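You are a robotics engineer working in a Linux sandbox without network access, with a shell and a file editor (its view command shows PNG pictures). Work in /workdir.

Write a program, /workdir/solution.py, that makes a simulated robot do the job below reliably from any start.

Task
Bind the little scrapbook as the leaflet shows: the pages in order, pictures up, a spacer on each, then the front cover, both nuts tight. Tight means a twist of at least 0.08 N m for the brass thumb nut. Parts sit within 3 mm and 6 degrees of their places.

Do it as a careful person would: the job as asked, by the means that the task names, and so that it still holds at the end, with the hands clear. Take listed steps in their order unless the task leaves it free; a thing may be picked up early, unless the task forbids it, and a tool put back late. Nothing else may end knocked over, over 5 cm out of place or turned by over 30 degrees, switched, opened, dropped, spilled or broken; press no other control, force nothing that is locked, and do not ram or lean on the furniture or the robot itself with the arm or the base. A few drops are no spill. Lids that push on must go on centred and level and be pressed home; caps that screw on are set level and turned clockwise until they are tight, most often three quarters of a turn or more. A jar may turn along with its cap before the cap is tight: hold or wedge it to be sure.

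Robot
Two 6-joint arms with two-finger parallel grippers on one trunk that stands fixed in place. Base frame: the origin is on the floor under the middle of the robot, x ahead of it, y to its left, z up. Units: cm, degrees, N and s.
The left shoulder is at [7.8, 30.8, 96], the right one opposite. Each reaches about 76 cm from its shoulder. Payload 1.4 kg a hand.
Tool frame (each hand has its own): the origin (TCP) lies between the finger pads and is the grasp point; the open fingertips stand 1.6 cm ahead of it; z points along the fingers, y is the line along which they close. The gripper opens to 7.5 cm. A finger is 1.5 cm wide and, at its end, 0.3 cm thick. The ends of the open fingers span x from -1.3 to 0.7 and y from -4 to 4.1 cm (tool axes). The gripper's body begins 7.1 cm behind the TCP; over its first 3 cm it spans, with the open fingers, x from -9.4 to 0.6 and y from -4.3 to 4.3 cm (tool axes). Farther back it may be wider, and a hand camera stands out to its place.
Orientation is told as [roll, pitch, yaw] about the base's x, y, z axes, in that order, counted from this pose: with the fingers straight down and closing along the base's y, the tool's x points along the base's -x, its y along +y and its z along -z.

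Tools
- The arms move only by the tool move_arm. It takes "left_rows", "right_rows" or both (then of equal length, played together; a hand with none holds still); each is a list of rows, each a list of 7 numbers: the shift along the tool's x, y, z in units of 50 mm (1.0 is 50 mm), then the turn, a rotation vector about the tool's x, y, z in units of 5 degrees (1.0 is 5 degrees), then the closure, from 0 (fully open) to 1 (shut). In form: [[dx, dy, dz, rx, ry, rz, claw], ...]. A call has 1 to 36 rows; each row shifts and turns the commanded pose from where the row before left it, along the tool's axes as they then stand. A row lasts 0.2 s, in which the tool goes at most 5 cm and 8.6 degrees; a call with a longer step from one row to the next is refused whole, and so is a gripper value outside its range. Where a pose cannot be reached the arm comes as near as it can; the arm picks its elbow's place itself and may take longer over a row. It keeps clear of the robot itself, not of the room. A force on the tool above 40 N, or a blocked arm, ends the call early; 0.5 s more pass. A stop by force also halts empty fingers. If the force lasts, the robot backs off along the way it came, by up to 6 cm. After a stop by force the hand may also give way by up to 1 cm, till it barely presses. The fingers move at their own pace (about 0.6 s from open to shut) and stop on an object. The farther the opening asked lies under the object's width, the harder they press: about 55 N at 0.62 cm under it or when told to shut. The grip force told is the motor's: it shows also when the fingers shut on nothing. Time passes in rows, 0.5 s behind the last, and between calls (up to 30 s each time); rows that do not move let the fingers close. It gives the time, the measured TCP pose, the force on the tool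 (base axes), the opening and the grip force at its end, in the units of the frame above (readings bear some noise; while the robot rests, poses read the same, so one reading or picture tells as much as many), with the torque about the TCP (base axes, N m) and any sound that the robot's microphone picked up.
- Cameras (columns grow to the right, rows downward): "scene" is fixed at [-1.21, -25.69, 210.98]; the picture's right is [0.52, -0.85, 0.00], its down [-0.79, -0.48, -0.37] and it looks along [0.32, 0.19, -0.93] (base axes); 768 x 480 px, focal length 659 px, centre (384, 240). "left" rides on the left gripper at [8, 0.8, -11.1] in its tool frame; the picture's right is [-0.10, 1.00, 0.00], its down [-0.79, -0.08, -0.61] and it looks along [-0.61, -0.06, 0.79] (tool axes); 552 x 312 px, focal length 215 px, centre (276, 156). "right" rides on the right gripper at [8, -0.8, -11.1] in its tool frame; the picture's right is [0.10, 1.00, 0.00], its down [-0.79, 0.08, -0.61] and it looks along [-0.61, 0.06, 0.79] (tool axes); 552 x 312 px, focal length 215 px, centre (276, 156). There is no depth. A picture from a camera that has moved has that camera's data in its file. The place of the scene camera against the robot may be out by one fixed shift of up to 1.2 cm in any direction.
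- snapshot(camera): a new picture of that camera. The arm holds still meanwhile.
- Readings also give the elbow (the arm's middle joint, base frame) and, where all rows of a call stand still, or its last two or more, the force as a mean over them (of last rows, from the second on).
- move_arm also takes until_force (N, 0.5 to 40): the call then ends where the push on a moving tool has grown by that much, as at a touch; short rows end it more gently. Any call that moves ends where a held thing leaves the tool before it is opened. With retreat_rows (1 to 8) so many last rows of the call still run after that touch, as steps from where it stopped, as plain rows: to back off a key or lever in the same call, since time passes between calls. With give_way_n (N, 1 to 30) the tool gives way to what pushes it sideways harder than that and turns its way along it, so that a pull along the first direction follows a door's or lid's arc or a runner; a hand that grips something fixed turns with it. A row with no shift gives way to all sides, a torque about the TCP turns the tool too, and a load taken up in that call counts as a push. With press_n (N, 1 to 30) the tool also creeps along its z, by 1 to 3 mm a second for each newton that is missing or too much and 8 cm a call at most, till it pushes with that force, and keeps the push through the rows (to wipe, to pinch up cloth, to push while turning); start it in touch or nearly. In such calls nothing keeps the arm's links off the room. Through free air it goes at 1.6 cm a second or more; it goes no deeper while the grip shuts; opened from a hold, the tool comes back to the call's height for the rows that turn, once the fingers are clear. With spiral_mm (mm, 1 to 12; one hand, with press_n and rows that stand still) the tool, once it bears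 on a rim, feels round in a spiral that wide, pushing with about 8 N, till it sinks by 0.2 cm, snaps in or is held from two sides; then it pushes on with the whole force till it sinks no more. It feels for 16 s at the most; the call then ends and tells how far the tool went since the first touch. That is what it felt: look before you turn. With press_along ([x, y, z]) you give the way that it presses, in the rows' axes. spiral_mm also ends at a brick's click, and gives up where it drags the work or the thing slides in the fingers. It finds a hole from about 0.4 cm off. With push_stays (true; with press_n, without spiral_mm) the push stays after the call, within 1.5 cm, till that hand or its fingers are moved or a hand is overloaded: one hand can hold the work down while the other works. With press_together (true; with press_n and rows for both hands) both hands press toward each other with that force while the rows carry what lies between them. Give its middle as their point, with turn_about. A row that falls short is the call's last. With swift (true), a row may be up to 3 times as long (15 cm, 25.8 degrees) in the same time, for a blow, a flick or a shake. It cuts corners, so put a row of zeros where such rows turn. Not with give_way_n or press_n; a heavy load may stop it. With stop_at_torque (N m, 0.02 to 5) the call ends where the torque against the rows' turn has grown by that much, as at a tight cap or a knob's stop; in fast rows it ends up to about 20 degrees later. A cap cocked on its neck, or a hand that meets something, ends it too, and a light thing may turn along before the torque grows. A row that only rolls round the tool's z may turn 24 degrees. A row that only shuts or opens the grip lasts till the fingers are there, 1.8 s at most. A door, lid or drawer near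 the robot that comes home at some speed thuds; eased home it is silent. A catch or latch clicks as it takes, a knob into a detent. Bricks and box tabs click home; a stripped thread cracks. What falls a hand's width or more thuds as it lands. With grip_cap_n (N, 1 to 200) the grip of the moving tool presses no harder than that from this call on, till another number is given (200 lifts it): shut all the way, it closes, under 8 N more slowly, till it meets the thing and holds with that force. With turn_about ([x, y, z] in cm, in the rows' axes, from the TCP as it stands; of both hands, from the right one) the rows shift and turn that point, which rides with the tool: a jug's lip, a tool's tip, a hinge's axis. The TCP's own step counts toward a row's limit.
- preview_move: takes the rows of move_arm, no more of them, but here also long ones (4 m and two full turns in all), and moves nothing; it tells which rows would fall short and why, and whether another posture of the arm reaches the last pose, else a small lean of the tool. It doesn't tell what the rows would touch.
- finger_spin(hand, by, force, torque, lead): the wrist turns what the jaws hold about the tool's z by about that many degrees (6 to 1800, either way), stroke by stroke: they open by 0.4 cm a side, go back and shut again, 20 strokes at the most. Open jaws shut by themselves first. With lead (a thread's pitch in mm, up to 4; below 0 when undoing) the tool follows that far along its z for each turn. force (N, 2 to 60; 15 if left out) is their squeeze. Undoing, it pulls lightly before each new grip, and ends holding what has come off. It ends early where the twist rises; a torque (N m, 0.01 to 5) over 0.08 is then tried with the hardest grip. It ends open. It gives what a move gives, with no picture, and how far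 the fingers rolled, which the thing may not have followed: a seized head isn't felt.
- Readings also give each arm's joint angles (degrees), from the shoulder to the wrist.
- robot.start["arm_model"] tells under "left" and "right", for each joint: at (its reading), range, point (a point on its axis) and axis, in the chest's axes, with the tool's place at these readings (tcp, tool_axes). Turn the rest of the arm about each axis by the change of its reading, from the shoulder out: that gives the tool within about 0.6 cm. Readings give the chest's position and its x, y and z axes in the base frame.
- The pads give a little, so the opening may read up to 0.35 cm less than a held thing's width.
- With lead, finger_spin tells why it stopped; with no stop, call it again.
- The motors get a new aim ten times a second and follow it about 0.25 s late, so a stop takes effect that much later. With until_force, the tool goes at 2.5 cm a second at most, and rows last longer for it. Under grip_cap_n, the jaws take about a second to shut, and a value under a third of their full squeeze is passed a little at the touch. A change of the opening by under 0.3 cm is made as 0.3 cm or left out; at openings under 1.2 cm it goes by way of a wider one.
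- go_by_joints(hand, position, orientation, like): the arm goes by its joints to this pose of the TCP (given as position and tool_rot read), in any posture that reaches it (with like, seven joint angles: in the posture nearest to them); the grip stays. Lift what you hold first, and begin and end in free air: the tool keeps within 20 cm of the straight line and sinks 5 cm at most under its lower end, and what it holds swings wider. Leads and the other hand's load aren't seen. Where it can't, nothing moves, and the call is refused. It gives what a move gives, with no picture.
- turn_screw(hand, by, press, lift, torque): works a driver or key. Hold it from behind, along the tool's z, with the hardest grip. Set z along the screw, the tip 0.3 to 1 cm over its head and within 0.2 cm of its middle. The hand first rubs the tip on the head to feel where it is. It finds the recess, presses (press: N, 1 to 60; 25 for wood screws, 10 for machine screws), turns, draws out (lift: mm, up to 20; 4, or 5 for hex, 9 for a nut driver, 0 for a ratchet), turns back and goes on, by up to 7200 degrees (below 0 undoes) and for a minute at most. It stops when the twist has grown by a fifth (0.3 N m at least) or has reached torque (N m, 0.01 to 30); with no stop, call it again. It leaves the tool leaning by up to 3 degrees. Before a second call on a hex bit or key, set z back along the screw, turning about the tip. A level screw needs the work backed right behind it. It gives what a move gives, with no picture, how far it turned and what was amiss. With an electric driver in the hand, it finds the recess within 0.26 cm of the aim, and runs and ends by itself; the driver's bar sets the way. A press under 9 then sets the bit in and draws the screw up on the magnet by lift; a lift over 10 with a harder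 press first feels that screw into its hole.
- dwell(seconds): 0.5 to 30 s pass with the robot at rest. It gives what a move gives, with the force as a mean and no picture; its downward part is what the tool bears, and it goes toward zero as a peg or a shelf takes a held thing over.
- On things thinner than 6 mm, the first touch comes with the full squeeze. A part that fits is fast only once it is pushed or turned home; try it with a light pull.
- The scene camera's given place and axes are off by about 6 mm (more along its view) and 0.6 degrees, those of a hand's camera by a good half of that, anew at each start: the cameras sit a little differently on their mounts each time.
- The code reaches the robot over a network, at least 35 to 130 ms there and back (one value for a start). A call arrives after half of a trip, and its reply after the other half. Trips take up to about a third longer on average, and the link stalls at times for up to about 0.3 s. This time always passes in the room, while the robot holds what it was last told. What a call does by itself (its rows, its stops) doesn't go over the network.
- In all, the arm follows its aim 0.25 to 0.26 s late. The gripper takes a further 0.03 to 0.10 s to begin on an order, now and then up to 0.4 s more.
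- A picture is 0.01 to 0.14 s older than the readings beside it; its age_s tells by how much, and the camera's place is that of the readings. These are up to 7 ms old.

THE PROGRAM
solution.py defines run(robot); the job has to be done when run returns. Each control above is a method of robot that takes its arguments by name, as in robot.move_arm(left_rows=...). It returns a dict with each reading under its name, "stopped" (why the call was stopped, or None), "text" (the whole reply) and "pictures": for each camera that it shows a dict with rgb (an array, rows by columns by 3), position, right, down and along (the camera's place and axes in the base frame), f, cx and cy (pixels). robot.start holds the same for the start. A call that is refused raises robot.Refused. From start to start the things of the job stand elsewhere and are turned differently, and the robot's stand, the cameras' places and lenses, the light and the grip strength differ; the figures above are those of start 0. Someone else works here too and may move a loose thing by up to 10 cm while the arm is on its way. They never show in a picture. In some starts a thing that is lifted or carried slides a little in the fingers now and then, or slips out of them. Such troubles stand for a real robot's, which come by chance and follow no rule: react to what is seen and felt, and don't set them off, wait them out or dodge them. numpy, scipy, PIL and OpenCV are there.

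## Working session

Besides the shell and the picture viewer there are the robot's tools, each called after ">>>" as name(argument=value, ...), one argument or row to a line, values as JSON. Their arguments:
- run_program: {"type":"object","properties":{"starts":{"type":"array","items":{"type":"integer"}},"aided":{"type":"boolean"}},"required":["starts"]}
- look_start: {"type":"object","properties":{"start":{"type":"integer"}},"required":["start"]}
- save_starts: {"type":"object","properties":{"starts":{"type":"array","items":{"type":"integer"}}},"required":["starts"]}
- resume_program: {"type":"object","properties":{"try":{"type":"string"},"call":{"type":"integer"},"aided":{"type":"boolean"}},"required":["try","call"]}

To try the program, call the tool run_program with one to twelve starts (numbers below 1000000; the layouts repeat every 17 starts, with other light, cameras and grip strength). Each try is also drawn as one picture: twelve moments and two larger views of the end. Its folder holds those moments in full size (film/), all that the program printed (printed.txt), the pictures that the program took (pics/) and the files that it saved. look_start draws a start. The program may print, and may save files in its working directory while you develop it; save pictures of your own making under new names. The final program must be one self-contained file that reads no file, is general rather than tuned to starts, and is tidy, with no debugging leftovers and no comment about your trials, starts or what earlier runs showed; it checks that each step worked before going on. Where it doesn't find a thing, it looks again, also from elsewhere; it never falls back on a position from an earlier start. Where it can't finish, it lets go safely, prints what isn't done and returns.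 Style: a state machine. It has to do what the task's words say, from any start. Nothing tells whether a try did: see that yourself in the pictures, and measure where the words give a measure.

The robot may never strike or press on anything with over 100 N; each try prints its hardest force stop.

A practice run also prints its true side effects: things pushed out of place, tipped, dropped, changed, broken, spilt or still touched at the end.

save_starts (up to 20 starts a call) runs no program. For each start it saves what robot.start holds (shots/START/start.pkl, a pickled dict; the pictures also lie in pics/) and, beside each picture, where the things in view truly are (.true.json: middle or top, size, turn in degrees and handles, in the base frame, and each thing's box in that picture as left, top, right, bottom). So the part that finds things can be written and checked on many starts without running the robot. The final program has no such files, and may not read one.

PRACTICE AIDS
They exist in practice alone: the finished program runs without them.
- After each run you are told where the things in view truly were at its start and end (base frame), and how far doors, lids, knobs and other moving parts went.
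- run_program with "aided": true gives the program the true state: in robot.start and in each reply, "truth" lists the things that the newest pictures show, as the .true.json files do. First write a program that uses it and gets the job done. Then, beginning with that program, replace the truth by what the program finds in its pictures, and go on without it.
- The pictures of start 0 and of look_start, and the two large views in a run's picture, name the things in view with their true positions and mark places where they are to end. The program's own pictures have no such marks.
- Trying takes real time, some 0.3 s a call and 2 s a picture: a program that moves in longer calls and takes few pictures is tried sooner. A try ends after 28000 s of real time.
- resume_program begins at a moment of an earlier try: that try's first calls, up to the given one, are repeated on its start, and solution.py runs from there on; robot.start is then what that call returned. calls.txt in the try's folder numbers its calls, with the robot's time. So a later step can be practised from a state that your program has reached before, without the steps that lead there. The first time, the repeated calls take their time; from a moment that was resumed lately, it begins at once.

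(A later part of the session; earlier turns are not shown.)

View /workdir/v/a.png

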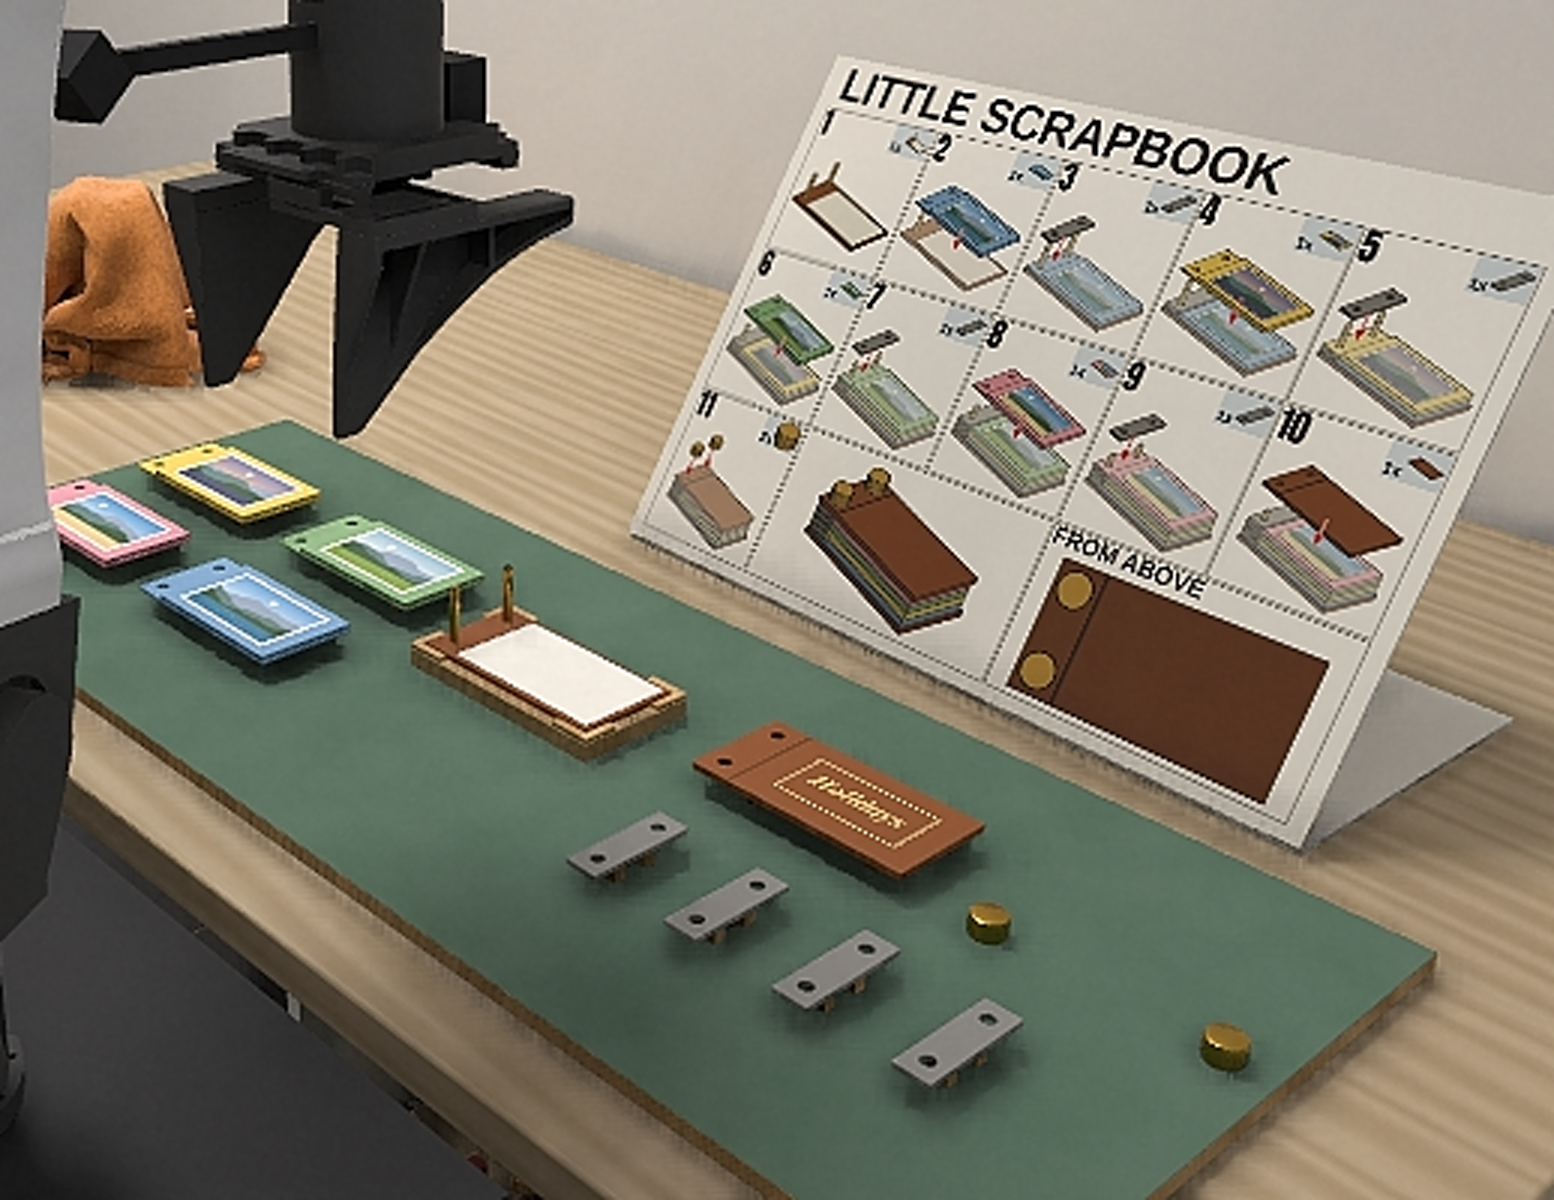

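View /workdir/v/b.png

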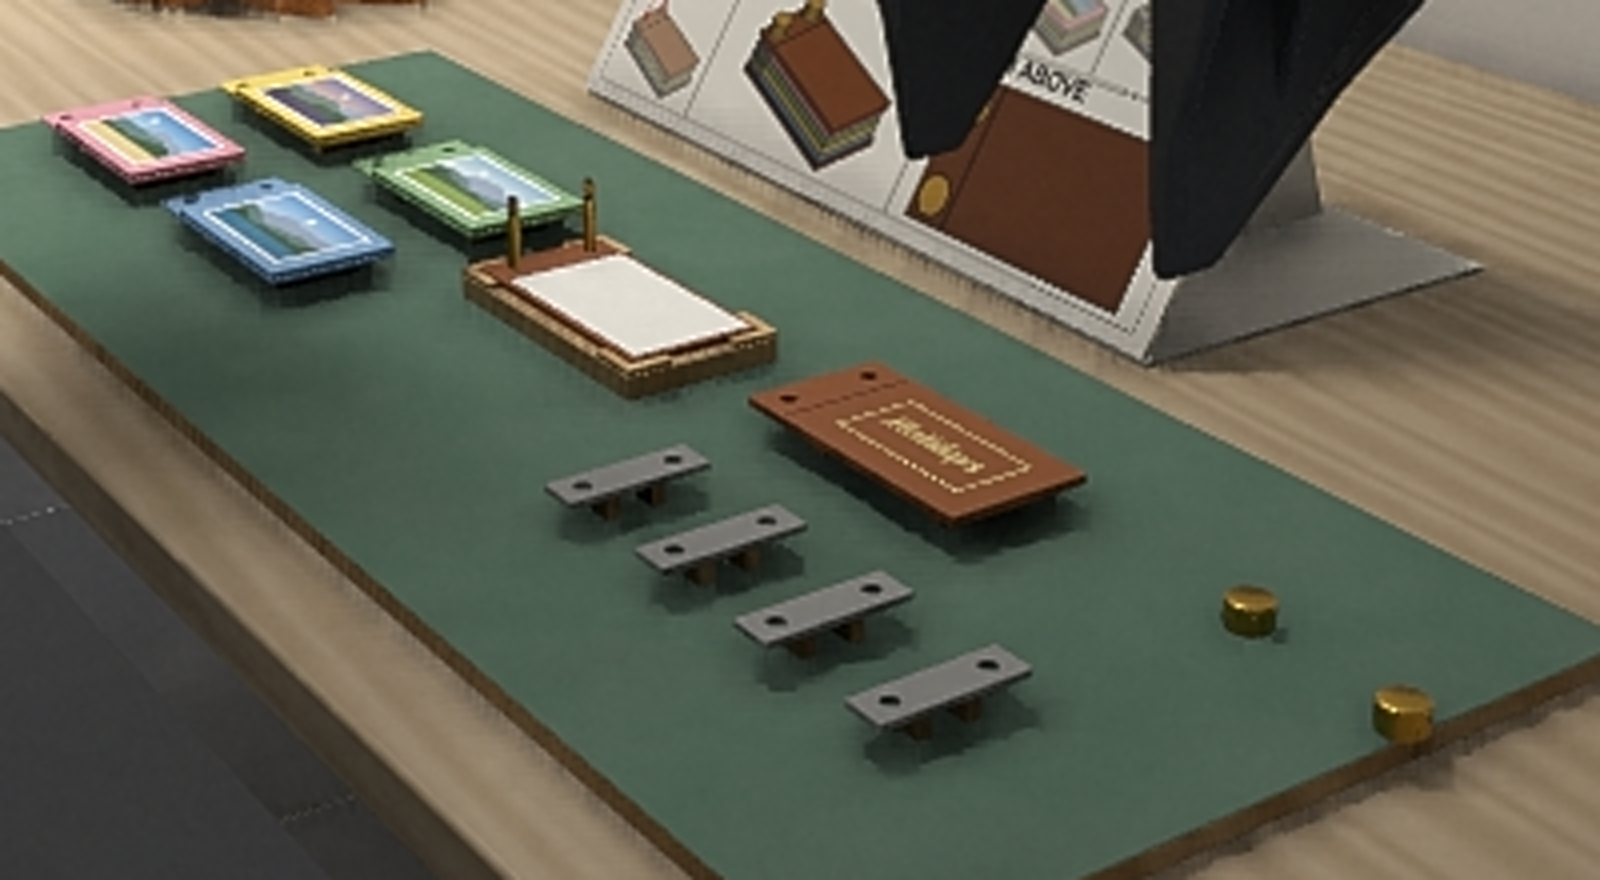

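```bash
cd /workdir; python3 -c "
import json,pickle,numpy as np
for i in range(17):
    for t in json.load(open(f'shots/{i}/pics/000_scene.true.json'))['things']:
        if 'nut' in t['name'] or (i==4 and 'shirt' not in t['name']): print(i,t)
"
python3 -c "
import pickle,cv2,numpy as np
o=[]
for i,(x,y) in [(1,(538,429)),(7,(623,427)),(8,(523,418)),(3,(590,422))]:
    s=pickle.load(open(f'/workdir/shots/{i}/start.pkl','rb'))
    im=s['pictures']['scene']['rgb'][:,:,::-1]
    o.append(cv2.resize(im[y-20:y+20,x-20:x+20],None,fx=8,fy=8,interpolation=cv2.INTER_CUBIC))
cv2.imwrite('/workdir/v/a.png',np.hstack(o))
o=[]
for i in [4,12,14,2]:
    s=pickle.load(open(f'/workdir/shots/{i}/start.pkl','rb'))
    o.append(s['pictures']['right' if i!=2 else 'left']['rgb'][:,:,::-1])
cv2.imwrite('/workdir/v/b.png',cv2.resize(np.vstack([np.hstack(o[:2]),np.hstack(o[2:])]),None,fx=1.5,fy=1.5,interpolation=cv2.INTER_CUBIC))
"
```

```text
0 {'name': 'brass thumb nut', 'centre': [49.3, -40.8, 74.9], 'size': [1.6, 1.6, 1.0], 'yaw': 96.0, 'tilt': 0, 'foot_top_z': [74.4, 75.4], 'box': [568, 320, 576, 329]}
0 {'name': 'brass thumb nut', 'centre': [51.1, -45.8, 74.9], 'size': [1.6, 1.6, 1.0], 'yaw': 92.0, 'tilt': 0, 'foot_top_z': [74.4, 75.4], 'box': [593, 325, 602, 334]}
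1 {'name': 'brass thumb nut', 'centre': [58.1, -39.3, 74.9], 'size': [1.6, 1.6, 1.0], 'yaw': -33.0, 'tilt': 0, 'foot_top_z': [74.4, 75.4], 'box': [521, 395, 532, 406]}
1 {'name': 'brass thumb nut', 'centre': [57.1, -44.4, 74.0], 'size': [1.6, 1.6, 1.0], 'yaw': 48.0, 'tilt': 0, 'foot_top_z': [73.5, 74.5], 'box': [533, 425, 544, 435]}
2 {'name': 'brass thumb nut', 'centre': [51.2, -32.5, 74.9], 'size': [1.6, 1.6, 1.0], 'yaw': -90.0, 'tilt': 0, 'foot_top_z': [74.4, 75.4], 'box': [515, 375, 525, 385]}
2 {'name': 'brass thumb nut', 'centre': [51.2, -37.5, 74.9], 'size': [1.6, 1.6, 1.0], 'yaw': -90.0, 'tilt': 0, 'foot_top_z': [74.4, 75.4], 'box': [530, 401, 541, 411]}
3 {'name': 'brass thumb nut', 'centre': [50.0, -33.9, 74.9], 'size': [1.6, 1.6, 1.0], 'yaw': 121.0, 'tilt': 0, 'foot_top_z': [74.4, 75.4], 'box': [537, 382, 549, 393]}
3 {'name': 'brass thumb nut', 'centre': [51.7, -42.6, 74.9], 'size': [1.6, 1.6, 1.0], 'yaw': -71.0, 'tilt': 0, 'foot_top_z': [74.4, 75.4], 'box': [584, 416, 596, 427]}
4 {'name': 'blue scrapbook page', 'centre': [42.0, 5.0, 75.7], 'size': [11.2, 5.6, 0.5], 'yaw': -90.0, 'tilt': 0, 'foot_top_z': [75.4, 75.9], 'box': [288, 197, 357, 262]}
4 {'name': 'grey spacer strip', 'centre': [41.5, -23.5, 75.5], 'size': [1.7, 5.6, 0.3], 'yaw': -90.0, 'tilt': 0, 'foot_top_z': [75.4, 75.7], 'box': [435, 336, 461, 363]}
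4 {'name': 'yellow scrapbook page', 'centre': [51.2, 19.5, 75.7], 'size': [11.2, 5.6, 0.5], 'yaw': -90.0, 'tilt': 0, 'foot_top_z': [75.4, 75.9], 'box': [269, 112, 335, 171]}
4 {'name': 'grey spacer strip', 'centre': [41.5, -29.0, 75.5], 'size': [1.7, 5.6, 0.3], 'yaw': -90.0, 'tilt': 0, 'foot_top_z': [75.4, 75.7], 'box': [456, 354, 487, 388]}
4 {'name': 'green scrapbook page', 'centre': [51.2, 5.0, 75.7], 'size': [11.2, 5.6, 0.5], 'yaw': -90.0, 'tilt': 0, 'foot_top_z': [75.4, 75.9], 'box': [326, 162, 395, 224]}
4 {'name': 'grey spacer strip', 'centre': [41.5, -34.5, 75.5], 'size': [1.7, 5.6, 0.3], 'yaw': -90.0, 'tilt': 0, 'foot_top_z': [75.4, 75.7], 'box': [482, 379, 513, 413]}
4 {'name': 'pink scrapbook page', 'centre': [42.0, 19.5, 75.7], 'size': [11.2, 5.6, 0.5], 'yaw': -90.0, 'tilt': 0, 'foot_top_z': [75.4, 75.9], 'box': [239, 151, 298, 206]}
4 {'name': 'grey spacer strip', 'centre': [41.5, -40.0, 75.5], 'size': [1.7, 5.6, 0.3], 'yaw': -90.0, 'tilt': 0, 'foot_top_z': [75.4, 75.7], 'box': [509, 403, 541, 439]}
4 {'name': 'scrapbook front', 'centre': [51.2, -26.6, 75.6], 'size': [11.5, 5.8, 0.4], 'yaw': -90.0, 'tilt': 0, 'foot_top_z': [75.4, 75.8], 'box': [474, 280, 538, 354]}
4 {'name': 'brass thumb nut', 'centre': [50.5, -40.5, 74.9], 'size': [1.6, 1.6, 1.0], 'yaw': -34.0, 'tilt': 0, 'foot_top_z': [74.4, 75.4], 'box': [557, 375, 569, 386]}
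4 {'name': 'brass thumb nut', 'centre': [50.5, -46.1, 74.9], 'size': [1.6, 1.6, 1.0], 'yaw': 117.0, 'tilt': 0, 'foot_top_z': [74.4, 75.4], 'box': [585, 400, 597, 411]}
4 {'name': 'scrapbook back', 'centre': [49.5, -10.1, 77.1], 'size': [11.5, 5.8, 3.5], 'yaw': -90.0, 'tilt': 0, 'foot_top_z': [75.4, 78.9]}
4 {'name': 'green craft board', 'centre': [47.0, -10.0, 74.6], 'size': [76.0, 30.0, 2.2], 'yaw': -90.0, 'tilt': 0, 'foot_top_z': [73.5, 75.7], 'box': [206, 78, 643, 480]}
4 {'name': 'scrapbook leaflet', 'centre': [74.7, -5.5, 86.8], 'size': [42.0, 19.3, 26.5], 'yaw': -91.0, 'tilt': 0, 'foot_top_z': [73.5, 100.0], 'box': [373, 0, 669, 260]}
5 {'name': 'brass thumb nut', 'centre': [51.2, -32.5, 74.9], 'size': [1.6, 1.6, 1.0], 'yaw': -90.0, 'tilt': 0, 'foot_top_z': [74.4, 75.4], 'box': [529, 371, 539, 381]}
5 {'name': 'brass thumb nut', 'centre': [50.6, -41.9, 74.9], 'size': [1.6, 1.6, 1.0], 'yaw': 160.0, 'tilt': 0, 'foot_top_z': [74.4, 75.4], 'box': [558, 417, 568, 427]}
6 {'name': 'brass thumb nut', 'centre': [53.0, -25.9, 74.9], 'size': [1.6, 1.6, 1.0], 'yaw': -46.0, 'tilt': 0, 'foot_top_z': [74.4, 75.4], 'box': [525, 366, 540, 380]}
6 {'name': 'brass thumb nut', 'centre': [52.3, -32.6, 74.9], 'size': [1.6, 1.6, 1.0], 'yaw': -14.0, 'tilt': 0, 'foot_top_z': [74.4, 75.4], 'box': [563, 391, 579, 406]}
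7 {'name': 'brass thumb nut', 'centre': [50.1, -23.7, 74.9], 'size': [1.6, 1.6, 1.0], 'yaw': 142.0, 'tilt': 0, 'foot_top_z': [74.4, 75.4], 'box': [561, 362, 573, 374]}
7 {'name': 'brass thumb nut', 'centre': [50.4, -35.5, 74.0], 'size': [1.6, 1.6, 1.0], 'yaw': 5.0, 'tilt': 180, 'foot_top_z': [73.5, 74.5], 'box': [617, 422, 630, 434]}
8 {'name': 'brass thumb nut', 'centre': [56.2, -37.5, 74.9], 'size': [1.6, 1.6, 1.0], 'yaw': -90.0, 'tilt': 0, 'foot_top_z': [74.4, 75.4], 'box': [492, 351, 502, 361]}
8 {'name': 'brass thumb nut', 'centre': [54.1, -49.1, 74.0], 'size': [1.6, 1.6, 1.0], 'yaw': -31.0, 'tilt': 0, 'foot_top_z': [73.5, 74.5], 'box': [518, 414, 528, 424]}
9 {'name': 'brass thumb nut', 'centre': [49.8, -34.8, 74.9], 'size': [1.6, 1.6, 1.0], 'yaw': 103.0, 'tilt': 0, 'foot_top_z': [74.4, 75.4], 'box': [555, 382, 566, 392]}
9 {'name': 'brass thumb nut', 'centre': [49.5, -39.1, 74.9], 'size': [1.6, 1.6, 1.0], 'yaw': 71.0, 'tilt': 0, 'foot_top_z': [74.4, 75.4], 'box': [571, 404, 582, 415]}
10 {'name': 'brass thumb nut', 'centre': [56.2, -32.5, 74.9], 'size': [1.6, 1.6, 1.0], 'yaw': -90.0, 'tilt': 0, 'foot_top_z': [74.4, 75.4], 'box': [428, 142, 436, 150]}
10 {'name': 'brass thumb nut', 'centre': [57.1, -40.9, 74.9], 'size': [1.6, 1.6, 1.0], 'yaw': -61.0, 'tilt': 0, 'foot_top_z': [74.4, 75.4], 'box': [457, 119, 465, 127]}
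11 {'name': 'brass thumb nut', 'centre': [56.2, -37.5, 74.9], 'size': [1.6, 1.6, 1.0], 'yaw': -90.0, 'tilt': 0, 'foot_top_z': [74.4, 75.4], 'box': [630, 356, 641, 367]}
11 {'name': 'brass thumb nut', 'centre': [54.6, -43.6, 74.9], 'size': [1.6, 1.6, 1.0], 'yaw': -73.0, 'tilt': 0, 'foot_top_z': [74.4, 75.4], 'box': [657, 386, 670, 397]}
12 {'name': 'brass thumb nut', 'centre': [41.2, -22.5, 74.9], 'size': [1.6, 1.6, 1.0], 'yaw': -90.0, 'tilt': 0, 'foot_top_z': [74.4, 75.4], 'box': [402, 377, 412, 389]}
12 {'name': 'brass thumb nut', 'centre': [42.7, -30.7, 74.9], 'size': [1.6, 1.6, 1.0], 'yaw': -43.0, 'tilt': 0, 'foot_top_z': [74.4, 75.4], 'box': [418, 427, 429, 441]}
13 {'name': 'brass thumb nut', 'centre': [56.2, -37.5, 74.9], 'size': [1.6, 1.6, 1.0], 'yaw': -90.0, 'tilt': 0, 'foot_top_z': [74.4, 75.4], 'box': [481, 377, 491, 387]}
13 {'name': 'brass thumb nut', 'centre': [57.0, -46.2, 74.9], 'size': [1.6, 1.6, 1.0], 'yaw': 87.0, 'tilt': 0, 'foot_top_z': [74.4, 75.4], 'box': [513, 420, 524, 431]}
14 {'name': 'brass thumb nut', 'centre': [49.3, -35.9, 74.9], 'size': [1.6, 1.6, 1.0], 'yaw': 92.0, 'tilt': 0, 'foot_top_z': [74.4, 75.4], 'box': [572, 381, 587, 395]}
14 {'name': 'brass thumb nut', 'centre': [49.5, -45.9, 74.9], 'size': [1.6, 1.6, 1.0], 'yaw': -95.0, 'tilt': 0, 'foot_top_z': [74.4, 75.4], 'box': [650, 421, 667, 438]}
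15 {'name': 'brass thumb nut', 'centre': [56.2, -37.5, 74.9], 'size': [1.6, 1.6, 1.0], 'yaw': -90.0, 'tilt': 0, 'foot_top_z': [74.4, 75.4], 'box': [490, 330, 499, 339]}
15 {'name': 'brass thumb nut', 'centre': [56.2, -42.5, 74.9], 'size': [1.6, 1.6, 1.0], 'yaw': -90.0, 'tilt': 0, 'foot_top_z': [74.4, 75.4], 'box': [508, 348, 517, 357]}
16 {'name': 'brass thumb nut', 'centre': [51.2, -27.5, 74.9], 'size': [1.6, 1.6, 1.0], 'yaw': -90.0, 'tilt': 0, 'foot_top_z': [74.4, 75.4], 'box': [512, 213, 523, 224]}
16 {'name': 'brass thumb nut', 'centre': [51.2, -32.5, 74.9], 'size': [1.6, 1.6, 1.0], 'yaw': -90.0, 'tilt': 0, 'foot_top_z': [74.4, 75.4], 'box': [543, 214, 554, 225]}
```

View /workdir/v/a.png

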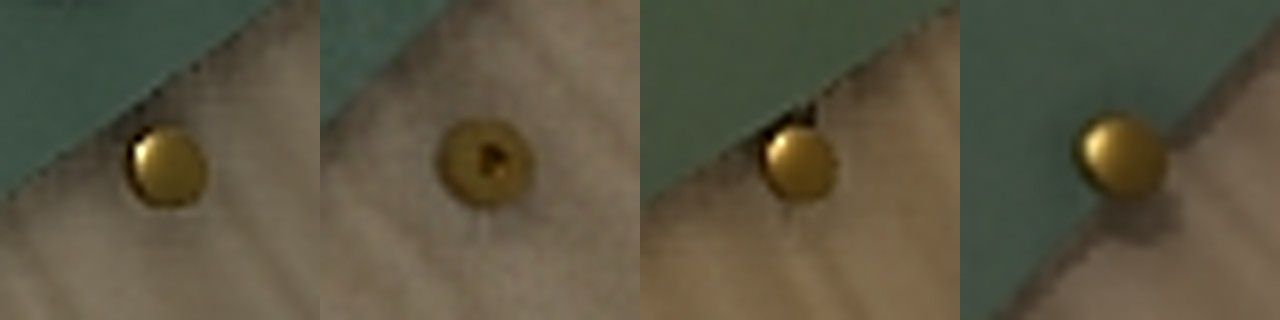

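View /workdir/v/b.png

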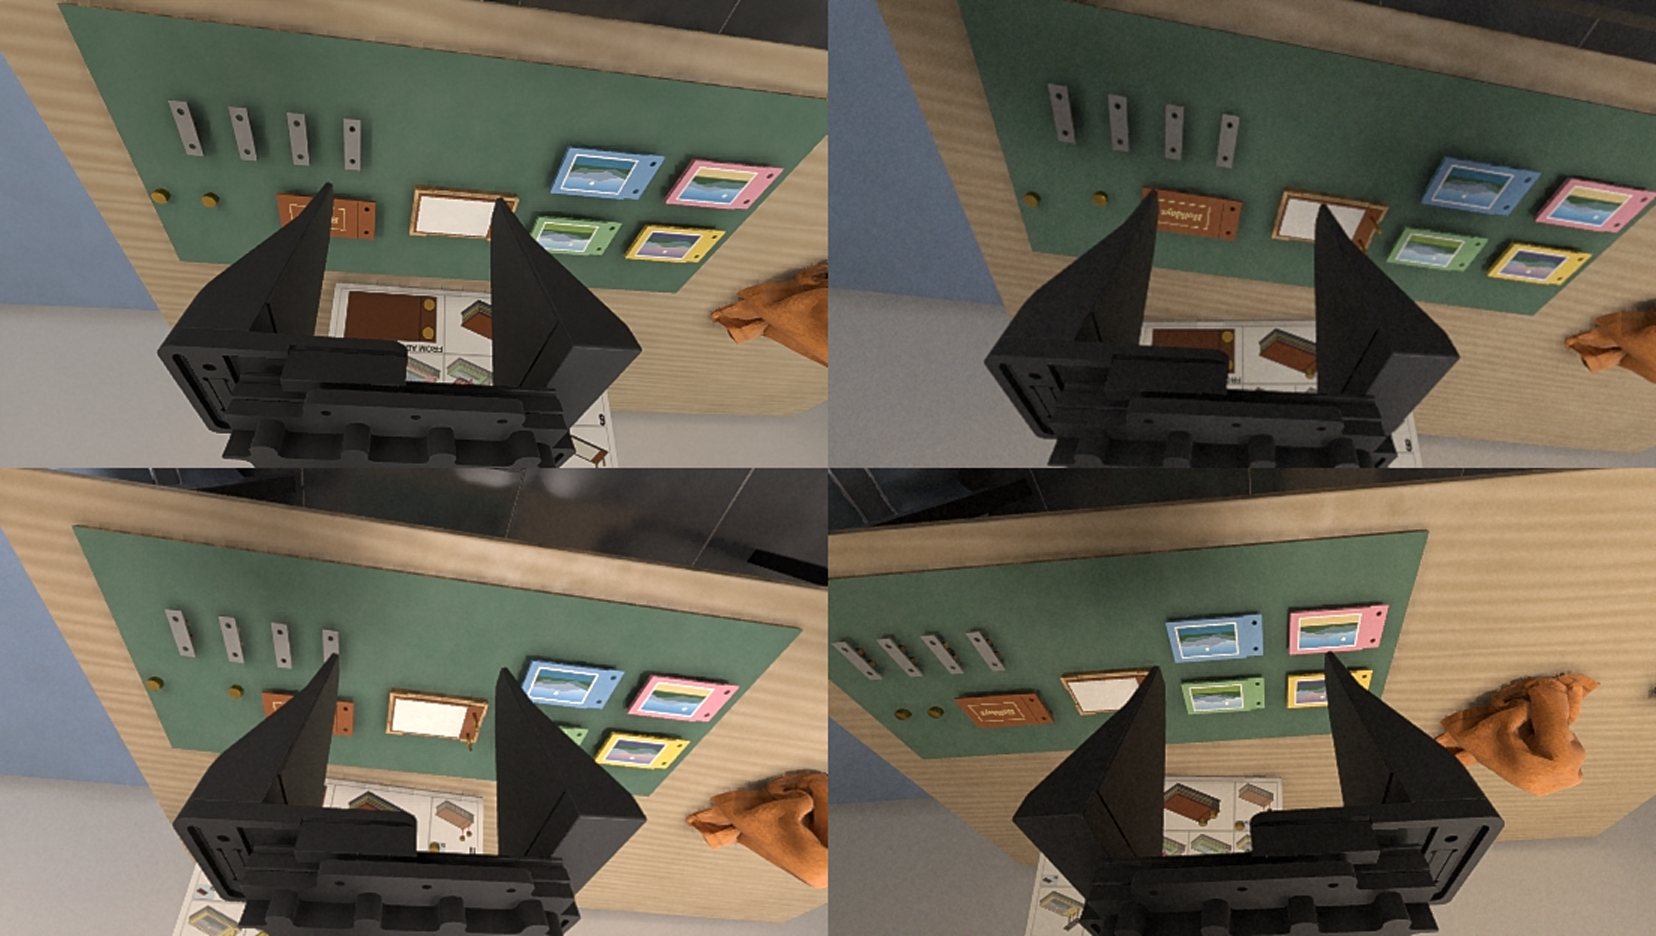

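>>> look_start(
  start=4,
)

```text
time_s: 0.0
left_position: [25.69, 10.16, 102.03]
left_tool_rot: [0.0, -0.8, -0.1]
left_contact_force: [-0.2, 0.2, 0.1]
left_wrist_torque: [-0.01, -0.02, 0.01]
left_width: 7.5
left_finger_force: 0.1
left_joint angles: [39.8, 8.8, 0.0, 85.9, 84.8, 90.5, 39.7]
left_elbow: [10.6, 26.1, 122.1]
right_position: [34.94, -18.28, 96.83]
right_tool_rot: [0.7, -0.1, 0.1]
right_contact_force: [1.0, -0.1, -0.7]
right_wrist_torque: [-0.01, 0.01, 0.01]
right_width: 7.5
right_finger_force: 0.0
right_joint angles: [19.1, 17.6, 0.0, 86.8, 75.2, 89.4, 19.0]
right_elbow: [15.39, -26.69, 121.19]
chest position: [0.02, 0.01, 96.0]
chest axes: [[1.0, -0.0004, 0.0], [0.0004, 1.0, 0.0], [0.0, 0.0, 1.0]]
pictures: runs/002_start4/pics/000_scene.png, runs/002_start4/pics/000_right.png, runs/002_start4/pics/000_left.png
```

View /workdir/runs/002_start4/pics/000_scene.png

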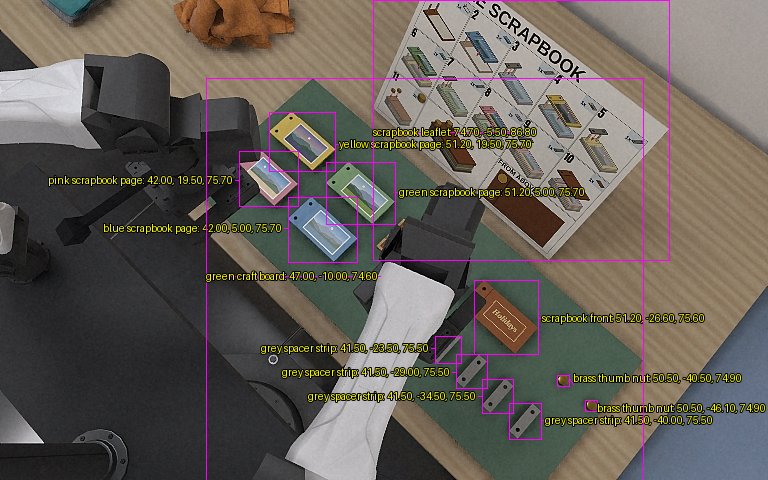

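>>> save_starts(
  starts=[17,18,24,25,41,58,1007,5003,77777,123456,999999,20,23,29],
)

```text
shots/17: start.pkl, pics/000_scene.true.json, pics/000_right.true.json, pics/000_left.true.json
shots/18: start.pkl, pics/000_scene.true.json, pics/000_right.true.json, pics/000_left.true.json
shots/24: start.pkl, pics/000_scene.true.json, pics/000_right.true.json, pics/000_left.true.json
shots/25: start.pkl, pics/000_scene.true.json, pics/000_right.true.json, pics/000_left.true.json
shots/41: start.pkl, pics/000_scene.true.json, pics/000_right.true.json, pics/000_left.true.json
shots/58: start.pkl, pics/000_scene.true.json, pics/000_right.true.json, pics/000_left.true.json
shots/1007: start.pkl, pics/000_scene.true.json, pics/000_right.true.json, pics/000_left.true.json
shots/5003: start.pkl, pics/000_scene.true.json, pics/000_right.true.json, pics/000_left.true.json
shots/77777: start.pkl, pics/000_scene.true.json, pics/000_right.true.json, pics/000_left.true.json
shots/123456: start.pkl, pics/000_scene.true.json, pics/000_right.true.json, pics/000_left.true.json
shots/999999: start.pkl, pics/000_scene.true.json, pics/000_right.true.json, pics/000_left.true.json
shots/20: start.pkl, pics/000_scene.true.json, pics/000_right.true.json, pics/000_left.true.json
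shots/23: start.pkl, pics/000_scene.true.json, pics/000_right.true.json, pics/000_left.true.json
shots/29: start.pkl, pics/000_scene.true.json, pics/000_right.true.json, pics/000_left.true.json
```

```bash
cd /workdir; cat > solution.py <<'EOF'
import numpy as np, time, pickle
from scipy.spatial.transform import Rotation as Rot
R0=np.diag([-1.,1,-1])
def rotm(rpy): return Rot.from_euler('xyz',rpy,degrees=True).as_matrix()@R0
def rows_to(p,R,p2,R2,claw,step=4.0,ang=8.0,nmin=1):
    rv=Rot.from_matrix(R.T@R2).as_rotvec()
    n=int(max(nmin,np.ceil(np.linalg.norm(p2-p)/step),np.ceil(np.degrees(np.linalg.norm(rv))/ang)))
    rows=[];Rc=R.copy()
    for i in range(n):
        d=Rc.T@(p2-p)/n
        rows.append([*(d/5),*(np.degrees(rv)/n/5),claw])
        Rc=Rc@Rot.from_rotvec(rv/n).as_matrix()
    return [[float(x) for x in r] for r in rows]
def run(robot):
    print([a for a in dir(robot) if not a.startswith('_')])
    s=robot.start
    T={t['name']:t for t in s['truth']} if isinstance(s['truth'],list) else s['truth']
    print(T.keys())
    p=np.array(s['left_position']);R=rotm(s['left_tool_rot'])
    b=np.array(T['scrapbook back']['centre'])
    p2=np.array([b[0],b[1]+2,86.]);R2=rotm([0,0,-90])
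    t=time.time()
    r=robot.move_arm(left_rows=rows_to(p,R,p2,R2,0))
    print(time.time()-t,r['text'],list(r.keys()),list(r['pictures'].keys()))
    print('cmd',p2)
    for k in range(2):
        r=robot.move_arm(left_rows=[[0,0,0,0,0,0,0]]);print(r['time_s'],r['left_position'],r['left_tool_rot'],r['left_contact_force'])
    for k in range(8):
        r=robot.move_arm(left_rows=[[0.02,0,0,0,0,0,0]]);print('x',r['time_s'],r['left_position'],r['left_tool_rot'],r['left_contact_force'])
    for k in range(8):
        r=robot.move_arm(left_rows=[[-0.02,0,0,0,0,0,0]]);print('-x',r['time_s'],r['left_position'],r['left_tool_rot'],r['left_contact_force'])
    r=robot.snapshot(camera='left');print(r['text'],r.keys())
    r=robot.dwell(seconds=1);print(r['text'],r.keys())
    r=robot.preview_move(left_rows=[[0,0,0,0,0,10,0]]);print(r)
EOF
```

```text
(no output)
```

>>> run_program(
  starts=[2],
  aided=true,
)

```text
start 2: the program ran to its end; ended at 18 s after 22 calls; force stops 0; side effects: none; picture: runs/004_start2/film.png
truly, at the start (base frame, cm): blue scrapbook page middle [42.0, 10.0, 75.7], turned -90.0 degrees; grey spacer strip middle [41.5, -18.5, 75.5], turned -90.0 degrees; yellow scrapbook page middle [51.2, 24.5, 75.7], turned -90.0 degrees; grey spacer strip middle [41.5, -24.0, 75.5], turned -90.0 degrees; green scrapbook page middle [51.2, 10.0, 75.7], turned -90.0 degrees; grey spacer strip middle [41.5, -29.5, 75.5], turned -90.0 degrees; pink scrapbook page middle [42.0, 24.5, 75.7], turned -90.0 degrees; grey spacer strip middle [41.5, -35.0, 75.5], turned -90.0 degrees; scrapbook front middle [51.2, -21.6, 75.6], turned -90.0 degrees; brass thumb nut middle [51.2, -32.5, 74.9], turned -90.0 degrees; brass thumb nut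 middle [51.2, -37.5, 74.9], turned -90.0 degrees; green craft board middle [47.0, -5.0, 74.6], turned -90.0 degrees; scrapbook back middle [49.5, -5.1, 77.1], turned -90.0 degrees
truly, at the end (base frame, cm): blue scrapbook page middle [42.0, 10.0, 75.7], turned -90.0 degrees; grey spacer strip middle [41.5, -18.5, 75.5], turned -90.0 degrees; yellow scrapbook page middle [51.2, 24.5, 75.7], turned -90.0 degrees; grey spacer strip middle [41.5, -24.0, 75.5], turned -90.0 degrees; green scrapbook page middle [51.2, 10.0, 75.7], turned -90.0 degrees; grey spacer strip middle [41.5, -29.5, 75.5], turned -90.0 degrees; pink scrapbook page middle [42.0, 24.5, 75.7], turned -90.0 degrees; grey spacer strip middle [41.5, -35.0, 75.5], turned -90.0 degrees; scrapbook front middle [51.2, -21.6, 75.6], turned -90.0 degrees; brass thumb nut middle [51.2, -32.5, 74.9], turned -90.0 degrees; brass thumb nut middle [51.2, -37.5, 74.9], turned -90.0 degrees; scrapbook back middle [49.5, -5.1, 77.1], turned -90.0 degrees; green craft board middle [47.0, -5.0, 74.6], turned -90.0 degrees; scrapbook leaflet middle [81.0, -3.6, 86.8], turned -97.0 degrees
(['stopped', 'text', 'time_s', 'left_position', 'left_tool_rot', 'left_contact_force', 'left_mean force', 'left_wrist_torque', 'left_width', 'left_finger_force', 'left_joint angles', 'left_elbow', 'right_position', 'right_tool_rot', 'right_contact_force', 'right_mean force', 'right_wrist_torque', 'right_width', 'right_finger_force', 'right_joint angles', 'right_elbow', 'chest position', 'chest axes', 'truth', 'pictures'])
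{'stopped': None, 'text': 'every row is in reach', 'every row is in reach': '', 'truth': [{'name': 'blue scrapbook page', 'centre': [42.0, 10.0, 75.7], 'size': [11.2, 5.6, 0.5], 'yaw': -90.0, 'tilt': 0, 'foot_top_z': [75.4, 75.9]}, {'name': 'grey spacer strip', 'centre': [41.5, -18.5, 75.5], 'size': [1.7, 5.6, 0.3], 'yaw': -90.0, 'tilt': 0, 'foot_top_z': [75.4, 75.7]}, {'name': 'yellow scrapbook page', 'centre': [51.2, 24.5, 75.7], 'size': [11.2, 5.6, 0.5], 'yaw': -90.0, 'tilt': 0, 'foot_top_z': [75.4, 75.9]}, {'name': 'grey spacer strip', 'centre': [41.5, -24.0, 75.5], 'size': [1.7, 5.6, 0.3], 'yaw': -90.0, 'tilt': 0, 'foot_top_z': [75.4, 75.7]}, {'name': 'green scrapbook page', 'centre': [51.2, 10.0, 75.7], 'size': [11.2, 5.6, 0.5], 'yaw': -90.0, 'tilt': 0, 'foot_top_z': [75.4, 75.9]}, {'name': 'grey spacer strip', 'centre': [41.5, -29.5, 75.5], 'size': [1.7, 5.6, 0.3], 'yaw': -90.0, 'tilt': 0, 'foot_top_z': [75.4, 75.7]}, {'name': 'pink scrapbook page', 'centre': [42.0, 24.5, 75.7], 'size': [11.2, 5.6, 0.5], 'yaw': -90.0, 'tilt': 0, 'foot_top_z': [75.4, 75.9]}, {'name': 'grey spacer strip', 'centre': [41.5, -35.0, 75.5], 'size': [1.7, 5.6, 0.3], 'yaw': -90.0, 'tilt': 0, 'foot_top_z': [75.4, 75.7]}, {'name': 'scrapbook front', 'centre': [51.2, -21.6, 75.6], 'size': [11.5, 5.8, 0.4], 'yaw': -90.0, 'tilt': 0, 'foot_top_z': [75.4, 75.8]}, {'name': 'brass thumb nut', 'centre': [51.2, -32.5, 74.9], 'size': [1.6, 1.6, 1.0], 'yaw': -90.0, 'tilt': 0, 'foot_top_z': [74.4, 75.4]}, {'name': 'brass thumb nut', 'centre': [51.2, -37.5, 74.9], 'size': [1.6, 1.6, 1.0], 'yaw': -90.0, 'tilt': 0, 'foot_top_z': [74.4, 75.4]}, {'name': 'scrapbook back', 'centre': [49.5, -5.1, 77.1], 'size': [11.5, 5.8, 3.5], 'yaw': -90.0, 'tilt': 0, 'foot_top_z': [75.4, 78.9]}, {'name': 'green craft board',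 'centre': [47.0, -5.0, 74.6], 'size': [76.0, 30.0, 2.2], 'yaw': -90.0, 'tilt': 0, 'foot_top_z': [73.5, 75.7]}, {'name': 'scrapbook leaflet', 'centre': [81.0, -3.6, 86.8], 'size': [42.0, 19.3, 26.5], 'yaw': -97.0, 'tilt': 0, 'foot_top_z': [73.5, 100.0]}], 'pictures': {}}
```

```bash
cd /workdir; ls runs/004_start2 runs/004_start2/pics; cut -c1-400 runs/004_start2/printed.txt | head -50; cat runs/004_start2/calls.txt | cut -c1-150 | head -8;  python3 -c "
import json,pickle,numpy as np
for i in [7,24,41,58,1,18,8,25,1007,5003,77777,123456,999999]:
    s=pickle.load(open(f'shots/{i}/start.pkl','rb'))
    print(i,i%17,[(t['centre'],t['tilt']) for t in json.load(open(f'shots/{i}/pics/000_scene.true.json'))['things'] if 'nut' in t['name'] or 'blue' in t['name']],s['pictures']['scene']['position'],s['left_position'],s['pictures']['left']['f'])
"
```

```text
runs/004_start2:
calls.txt
film
film.png
pics
printed.txt
solution.py

runs/004_start2/pics:
000_left.json
000_left.png
000_right.json
000_right.png
000_scene.json
000_scene.png
023_left.json
023_left.png
['Refused', 'start']
dict_keys(['blue scrapbook page', 'grey spacer strip', 'yellow scrapbook page', 'green scrapbook page', 'pink scrapbook page', 'scrapbook front', 'brass thumb nut', 'green craft board', 'scrapbook back'])
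1.1691055297851562 time_s: 2.3
left_position: [42.88, 3.2, 91.52]
left_tool_rot: [0.7, -1.5, -57.2]
left_contact_force: [2.4, -1.2, 0.8]
left_wrist_torque: [0.01, 0.02, 0.01]
left_width: 7.5
left_finger_force: 0.1
left_joint angles: [37.9, 58.1, 0.0, 32.6, 87.6, 90.2, -19.3]
left_elbow: [25.3, 14.99, 109.9]
left hand out of reach, approached as far as the arm can: row 8 (row 8: joint 4 at its end (1 is at the shoulder); short by 0.8 cm and 2.0 degrees)
right_position: [26.37, -46.34, 99.24]
right_tool_rot: [-0.8, 0.7, -0.2]
right_contact_force: [0.4, 0.7, 0.4]
right_wrist_torque: [0.01, -0.02, -0.02]
right_width: 7.5
right_finger_force: 0.0
right_joint angles: [-32.9, 5.6, 0.0, 96.1, 78.5, 91.0, -32.7]
right_elbow: [9.8, -32.5, 122.3]
left joints allow a turn about the tool's z of: [100.0, -140.0]
chest position: [-0.02, 0.0, 96.0]
chest axes: [[1.0, 0.0, 0.0], [0.0, 1.0, 0.0], [0.0, 0.0, 1.0]] ['stopped', 'text', 'time_s', 'left_position', 'left_tool_rot', 'left_contact_force', 'left_wrist_torque', 'left_width', 'left_finger_force', 'left_joint angles', 'left_elbow', 'left hand out of reach, approached as far as the arm can', 'right_position', 'right_tool_rot', 'right_contact_force', 'right_wrist_torque', 'right_width', 'ri
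cmd [49.5 -3.1 86. ]
3.0 [42.86, 3.2, 91.48] [0.6, -1.5, -57.1] [-0.2, -0.3, 1.0]
3.8 [42.85, 3.2, 91.48] [0.6, -1.5, -57.2] [0.1, 1.0, 0.1]
x 4.6 [42.86, 3.21, 91.47] [0.6, -1.5, -57.2] [-0.6, -0.4, 0.5]
x 5.3 [42.67, 3.38, 91.17] [0.4, -0.8, -57.2] [0.1, 0.2, 0.1]
x 6.1 [42.55, 3.45, 91.02] [0.3, -0.4, -57.2] [0.7, -1.7, 0.6]
x 6.8 [42.32, 3.64, 90.54] [0.0, 0.3, -57.2] [1.6, -2.0, -0.4]
x 7.6 [42.32, 3.64, 90.53] [0.0, 0.4, -57.2] [1.1, -0.8, 0.5]
x 8.4 [42.19, 3.75, 90.2] [-0.1, 0.7, -57.3] [1.0, -1.6, 0.3]
x 9.1 [42.1, 3.85, 90.08] [-0.2, 1.0, -57.3] [3.0, -3.0, 0.8]
x 9.9 [41.99, 3.92, 90.07] [-0.2, 1.0, -57.3] [3.6, -1.9, 0.8]
-x 10.7 [41.98, 3.9, 90.07] [-0.2, 1.1, -57.3] [0.3, -0.4, 0.4]
-x 11.4 [42.13, 3.85, 90.18] [-0.1, 0.8, -57.4] [-0.6, 1.1, -0.7]
-x 12.2 [42.24, 3.73, 90.39] [0.0, 0.3, -57.4] [-0.9, 0.4, -0.8]
-x 13.0 [42.37, 3.59, 90.72] [0.2, -0.2, -57.4] [-1.8, 1.4, -0.6]
-x 13.7 [42.37, 3.58, 90.73] [0.2, -0.2, -57.4] [-1.6, 0.9, -0.7]
-x 14.5 [42.56, 3.42, 91.06] [0.4, -0.7, -57.4] [-3.8, 2.9, -1.4]
-x 15.3 [42.66, 3.35, 91.17] [0.4, -0.9, -57.4] [-2.9, 1.4, -0.3]
-x 16.0 [42.67, 3.33, 91.15] [0.4, -0.9, -57.4] [-2.7, 1.3, -0.4]
taken dict_keys(['stopped', 'text', 'taken', 'truth', 'pictures'])
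time_s: 17.6
left_position: [42.67, 3.32, 91.16]
left_tool_rot: [0.4, -0.9, -57.5]
left_contact_force: [-1.5, 1.7, -0.3]
left_mean force: [-2.1, 2.04, -0.61]
left_wrist_torque: [-0.01, 0.01, 0.0]
left_width: 7.5
1 2.3 s move_arm
2 3.0 s move_arm
3 3.8 s move_arm
4 4.6 s move_arm
5 5.3 s move_arm
6 6.1 s move_arm
7 6.8 s move_arm
8 7.6 s move_arm
7 7 [([42.0, 20.0, 75.7], 0), ([50.1, -23.7, 74.9], 0), ([50.4, -35.5, 74.0], 180)] [ 14.42 -21.42 175.62] [31.58, 23.94, 102.26] 214.8
24 7 [([42.0, 20.0, 75.7], 0), ([50.1, -23.7, 74.9], 0), ([50.4, -35.5, 74.0], 180)] [ 20.56 -15.84 178.46] [33.43, 20.99, 98.99] 214.8
41 7 [([42.0, 20.0, 75.7], 0), ([50.1, -23.7, 74.9], 0), ([50.4, -35.5, 74.0], 180)] [ 14.01 -24.62 174.78] [32.87, 21.9, 96.76] 214.8
58 7 [([42.0, 20.0, 75.7], 0), ([50.1, -23.7, 74.9], 0), ([50.4, -35.5, 74.0], 180)] [ 21.6  -22.98 177.13] [36.28, 26.98, 96.8] 214.8
1 1 [([47.0, 10.0, 75.7], 0), ([58.1, -39.3, 74.9], 0), ([57.1, -44.4, 74.0], 0)] [ 30.77 -35.29 174.64] [37.67, 19.67, 96.86] 214.8
18 1 [([47.0, 10.0, 75.7], 0), ([58.1, -39.3, 74.9], 0), ([57.1, -44.4, 74.0], 0)] [ 33.87 -21.46 184.12] [26.18, 45.88, 100.18] 214.8
8 8 [([47.0, 5.0, 75.7], 0), ([56.2, -37.5, 74.9], 0), ([54.1, -49.1, 74.0], 0)] [ 31.79 -36.99 173.43] [31.71, 11.42, 96.88] 214.8
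25 8 [([47.0, 5.0, 75.7], 0), ([56.2, -37.5, 74.9], 0), ([54.1, -49.1, 74.0], 0)] [ 31.75 -23.42 176.32] [31.65, 10.46, 96.92] 214.8
1007 4 [([42.0, 5.0, 75.7], 0), ([50.5, -40.5, 74.9], 0), ([50.5, -46.1, 74.9], 0)] [ 12.56   6.77 180.5 ] [27.88, 44.08, 99.43] 214.8
5003 5 [([42.0, 10.0, 75.7], 0), ([51.2, -32.5, 74.9], 0), ([50.6, -41.9, 74.9], 0)] [ 18.09 -22.36 173.73] [30.15, 14.42, 96.83] 214.8
77777 2 [([42.0, 10.0, 75.7], 0), ([51.2, -32.5, 74.9], 0), ([51.2, -37.5, 74.9], 0)] [ 30.47  13.27 176.97] [31.83, 10.8, 96.79] 214.8
123456 2 [([42.0, 10.0, 75.7], 0), ([51.2, -32.5, 74.9], 0), ([51.2, -37.5, 74.9], 0)] [  8.21 -24.52 208.97] [26.17, 46.49, 96.62] 214.8
999999 8 [([47.0, 5.0, 75.7], 0), ([56.2, -37.5, 74.9], 0), ([54.1, -49.1, 74.0], 0)] [ 25.69 -29.55 180.92] [27.79, 43.99, 99.75] 214.8
```

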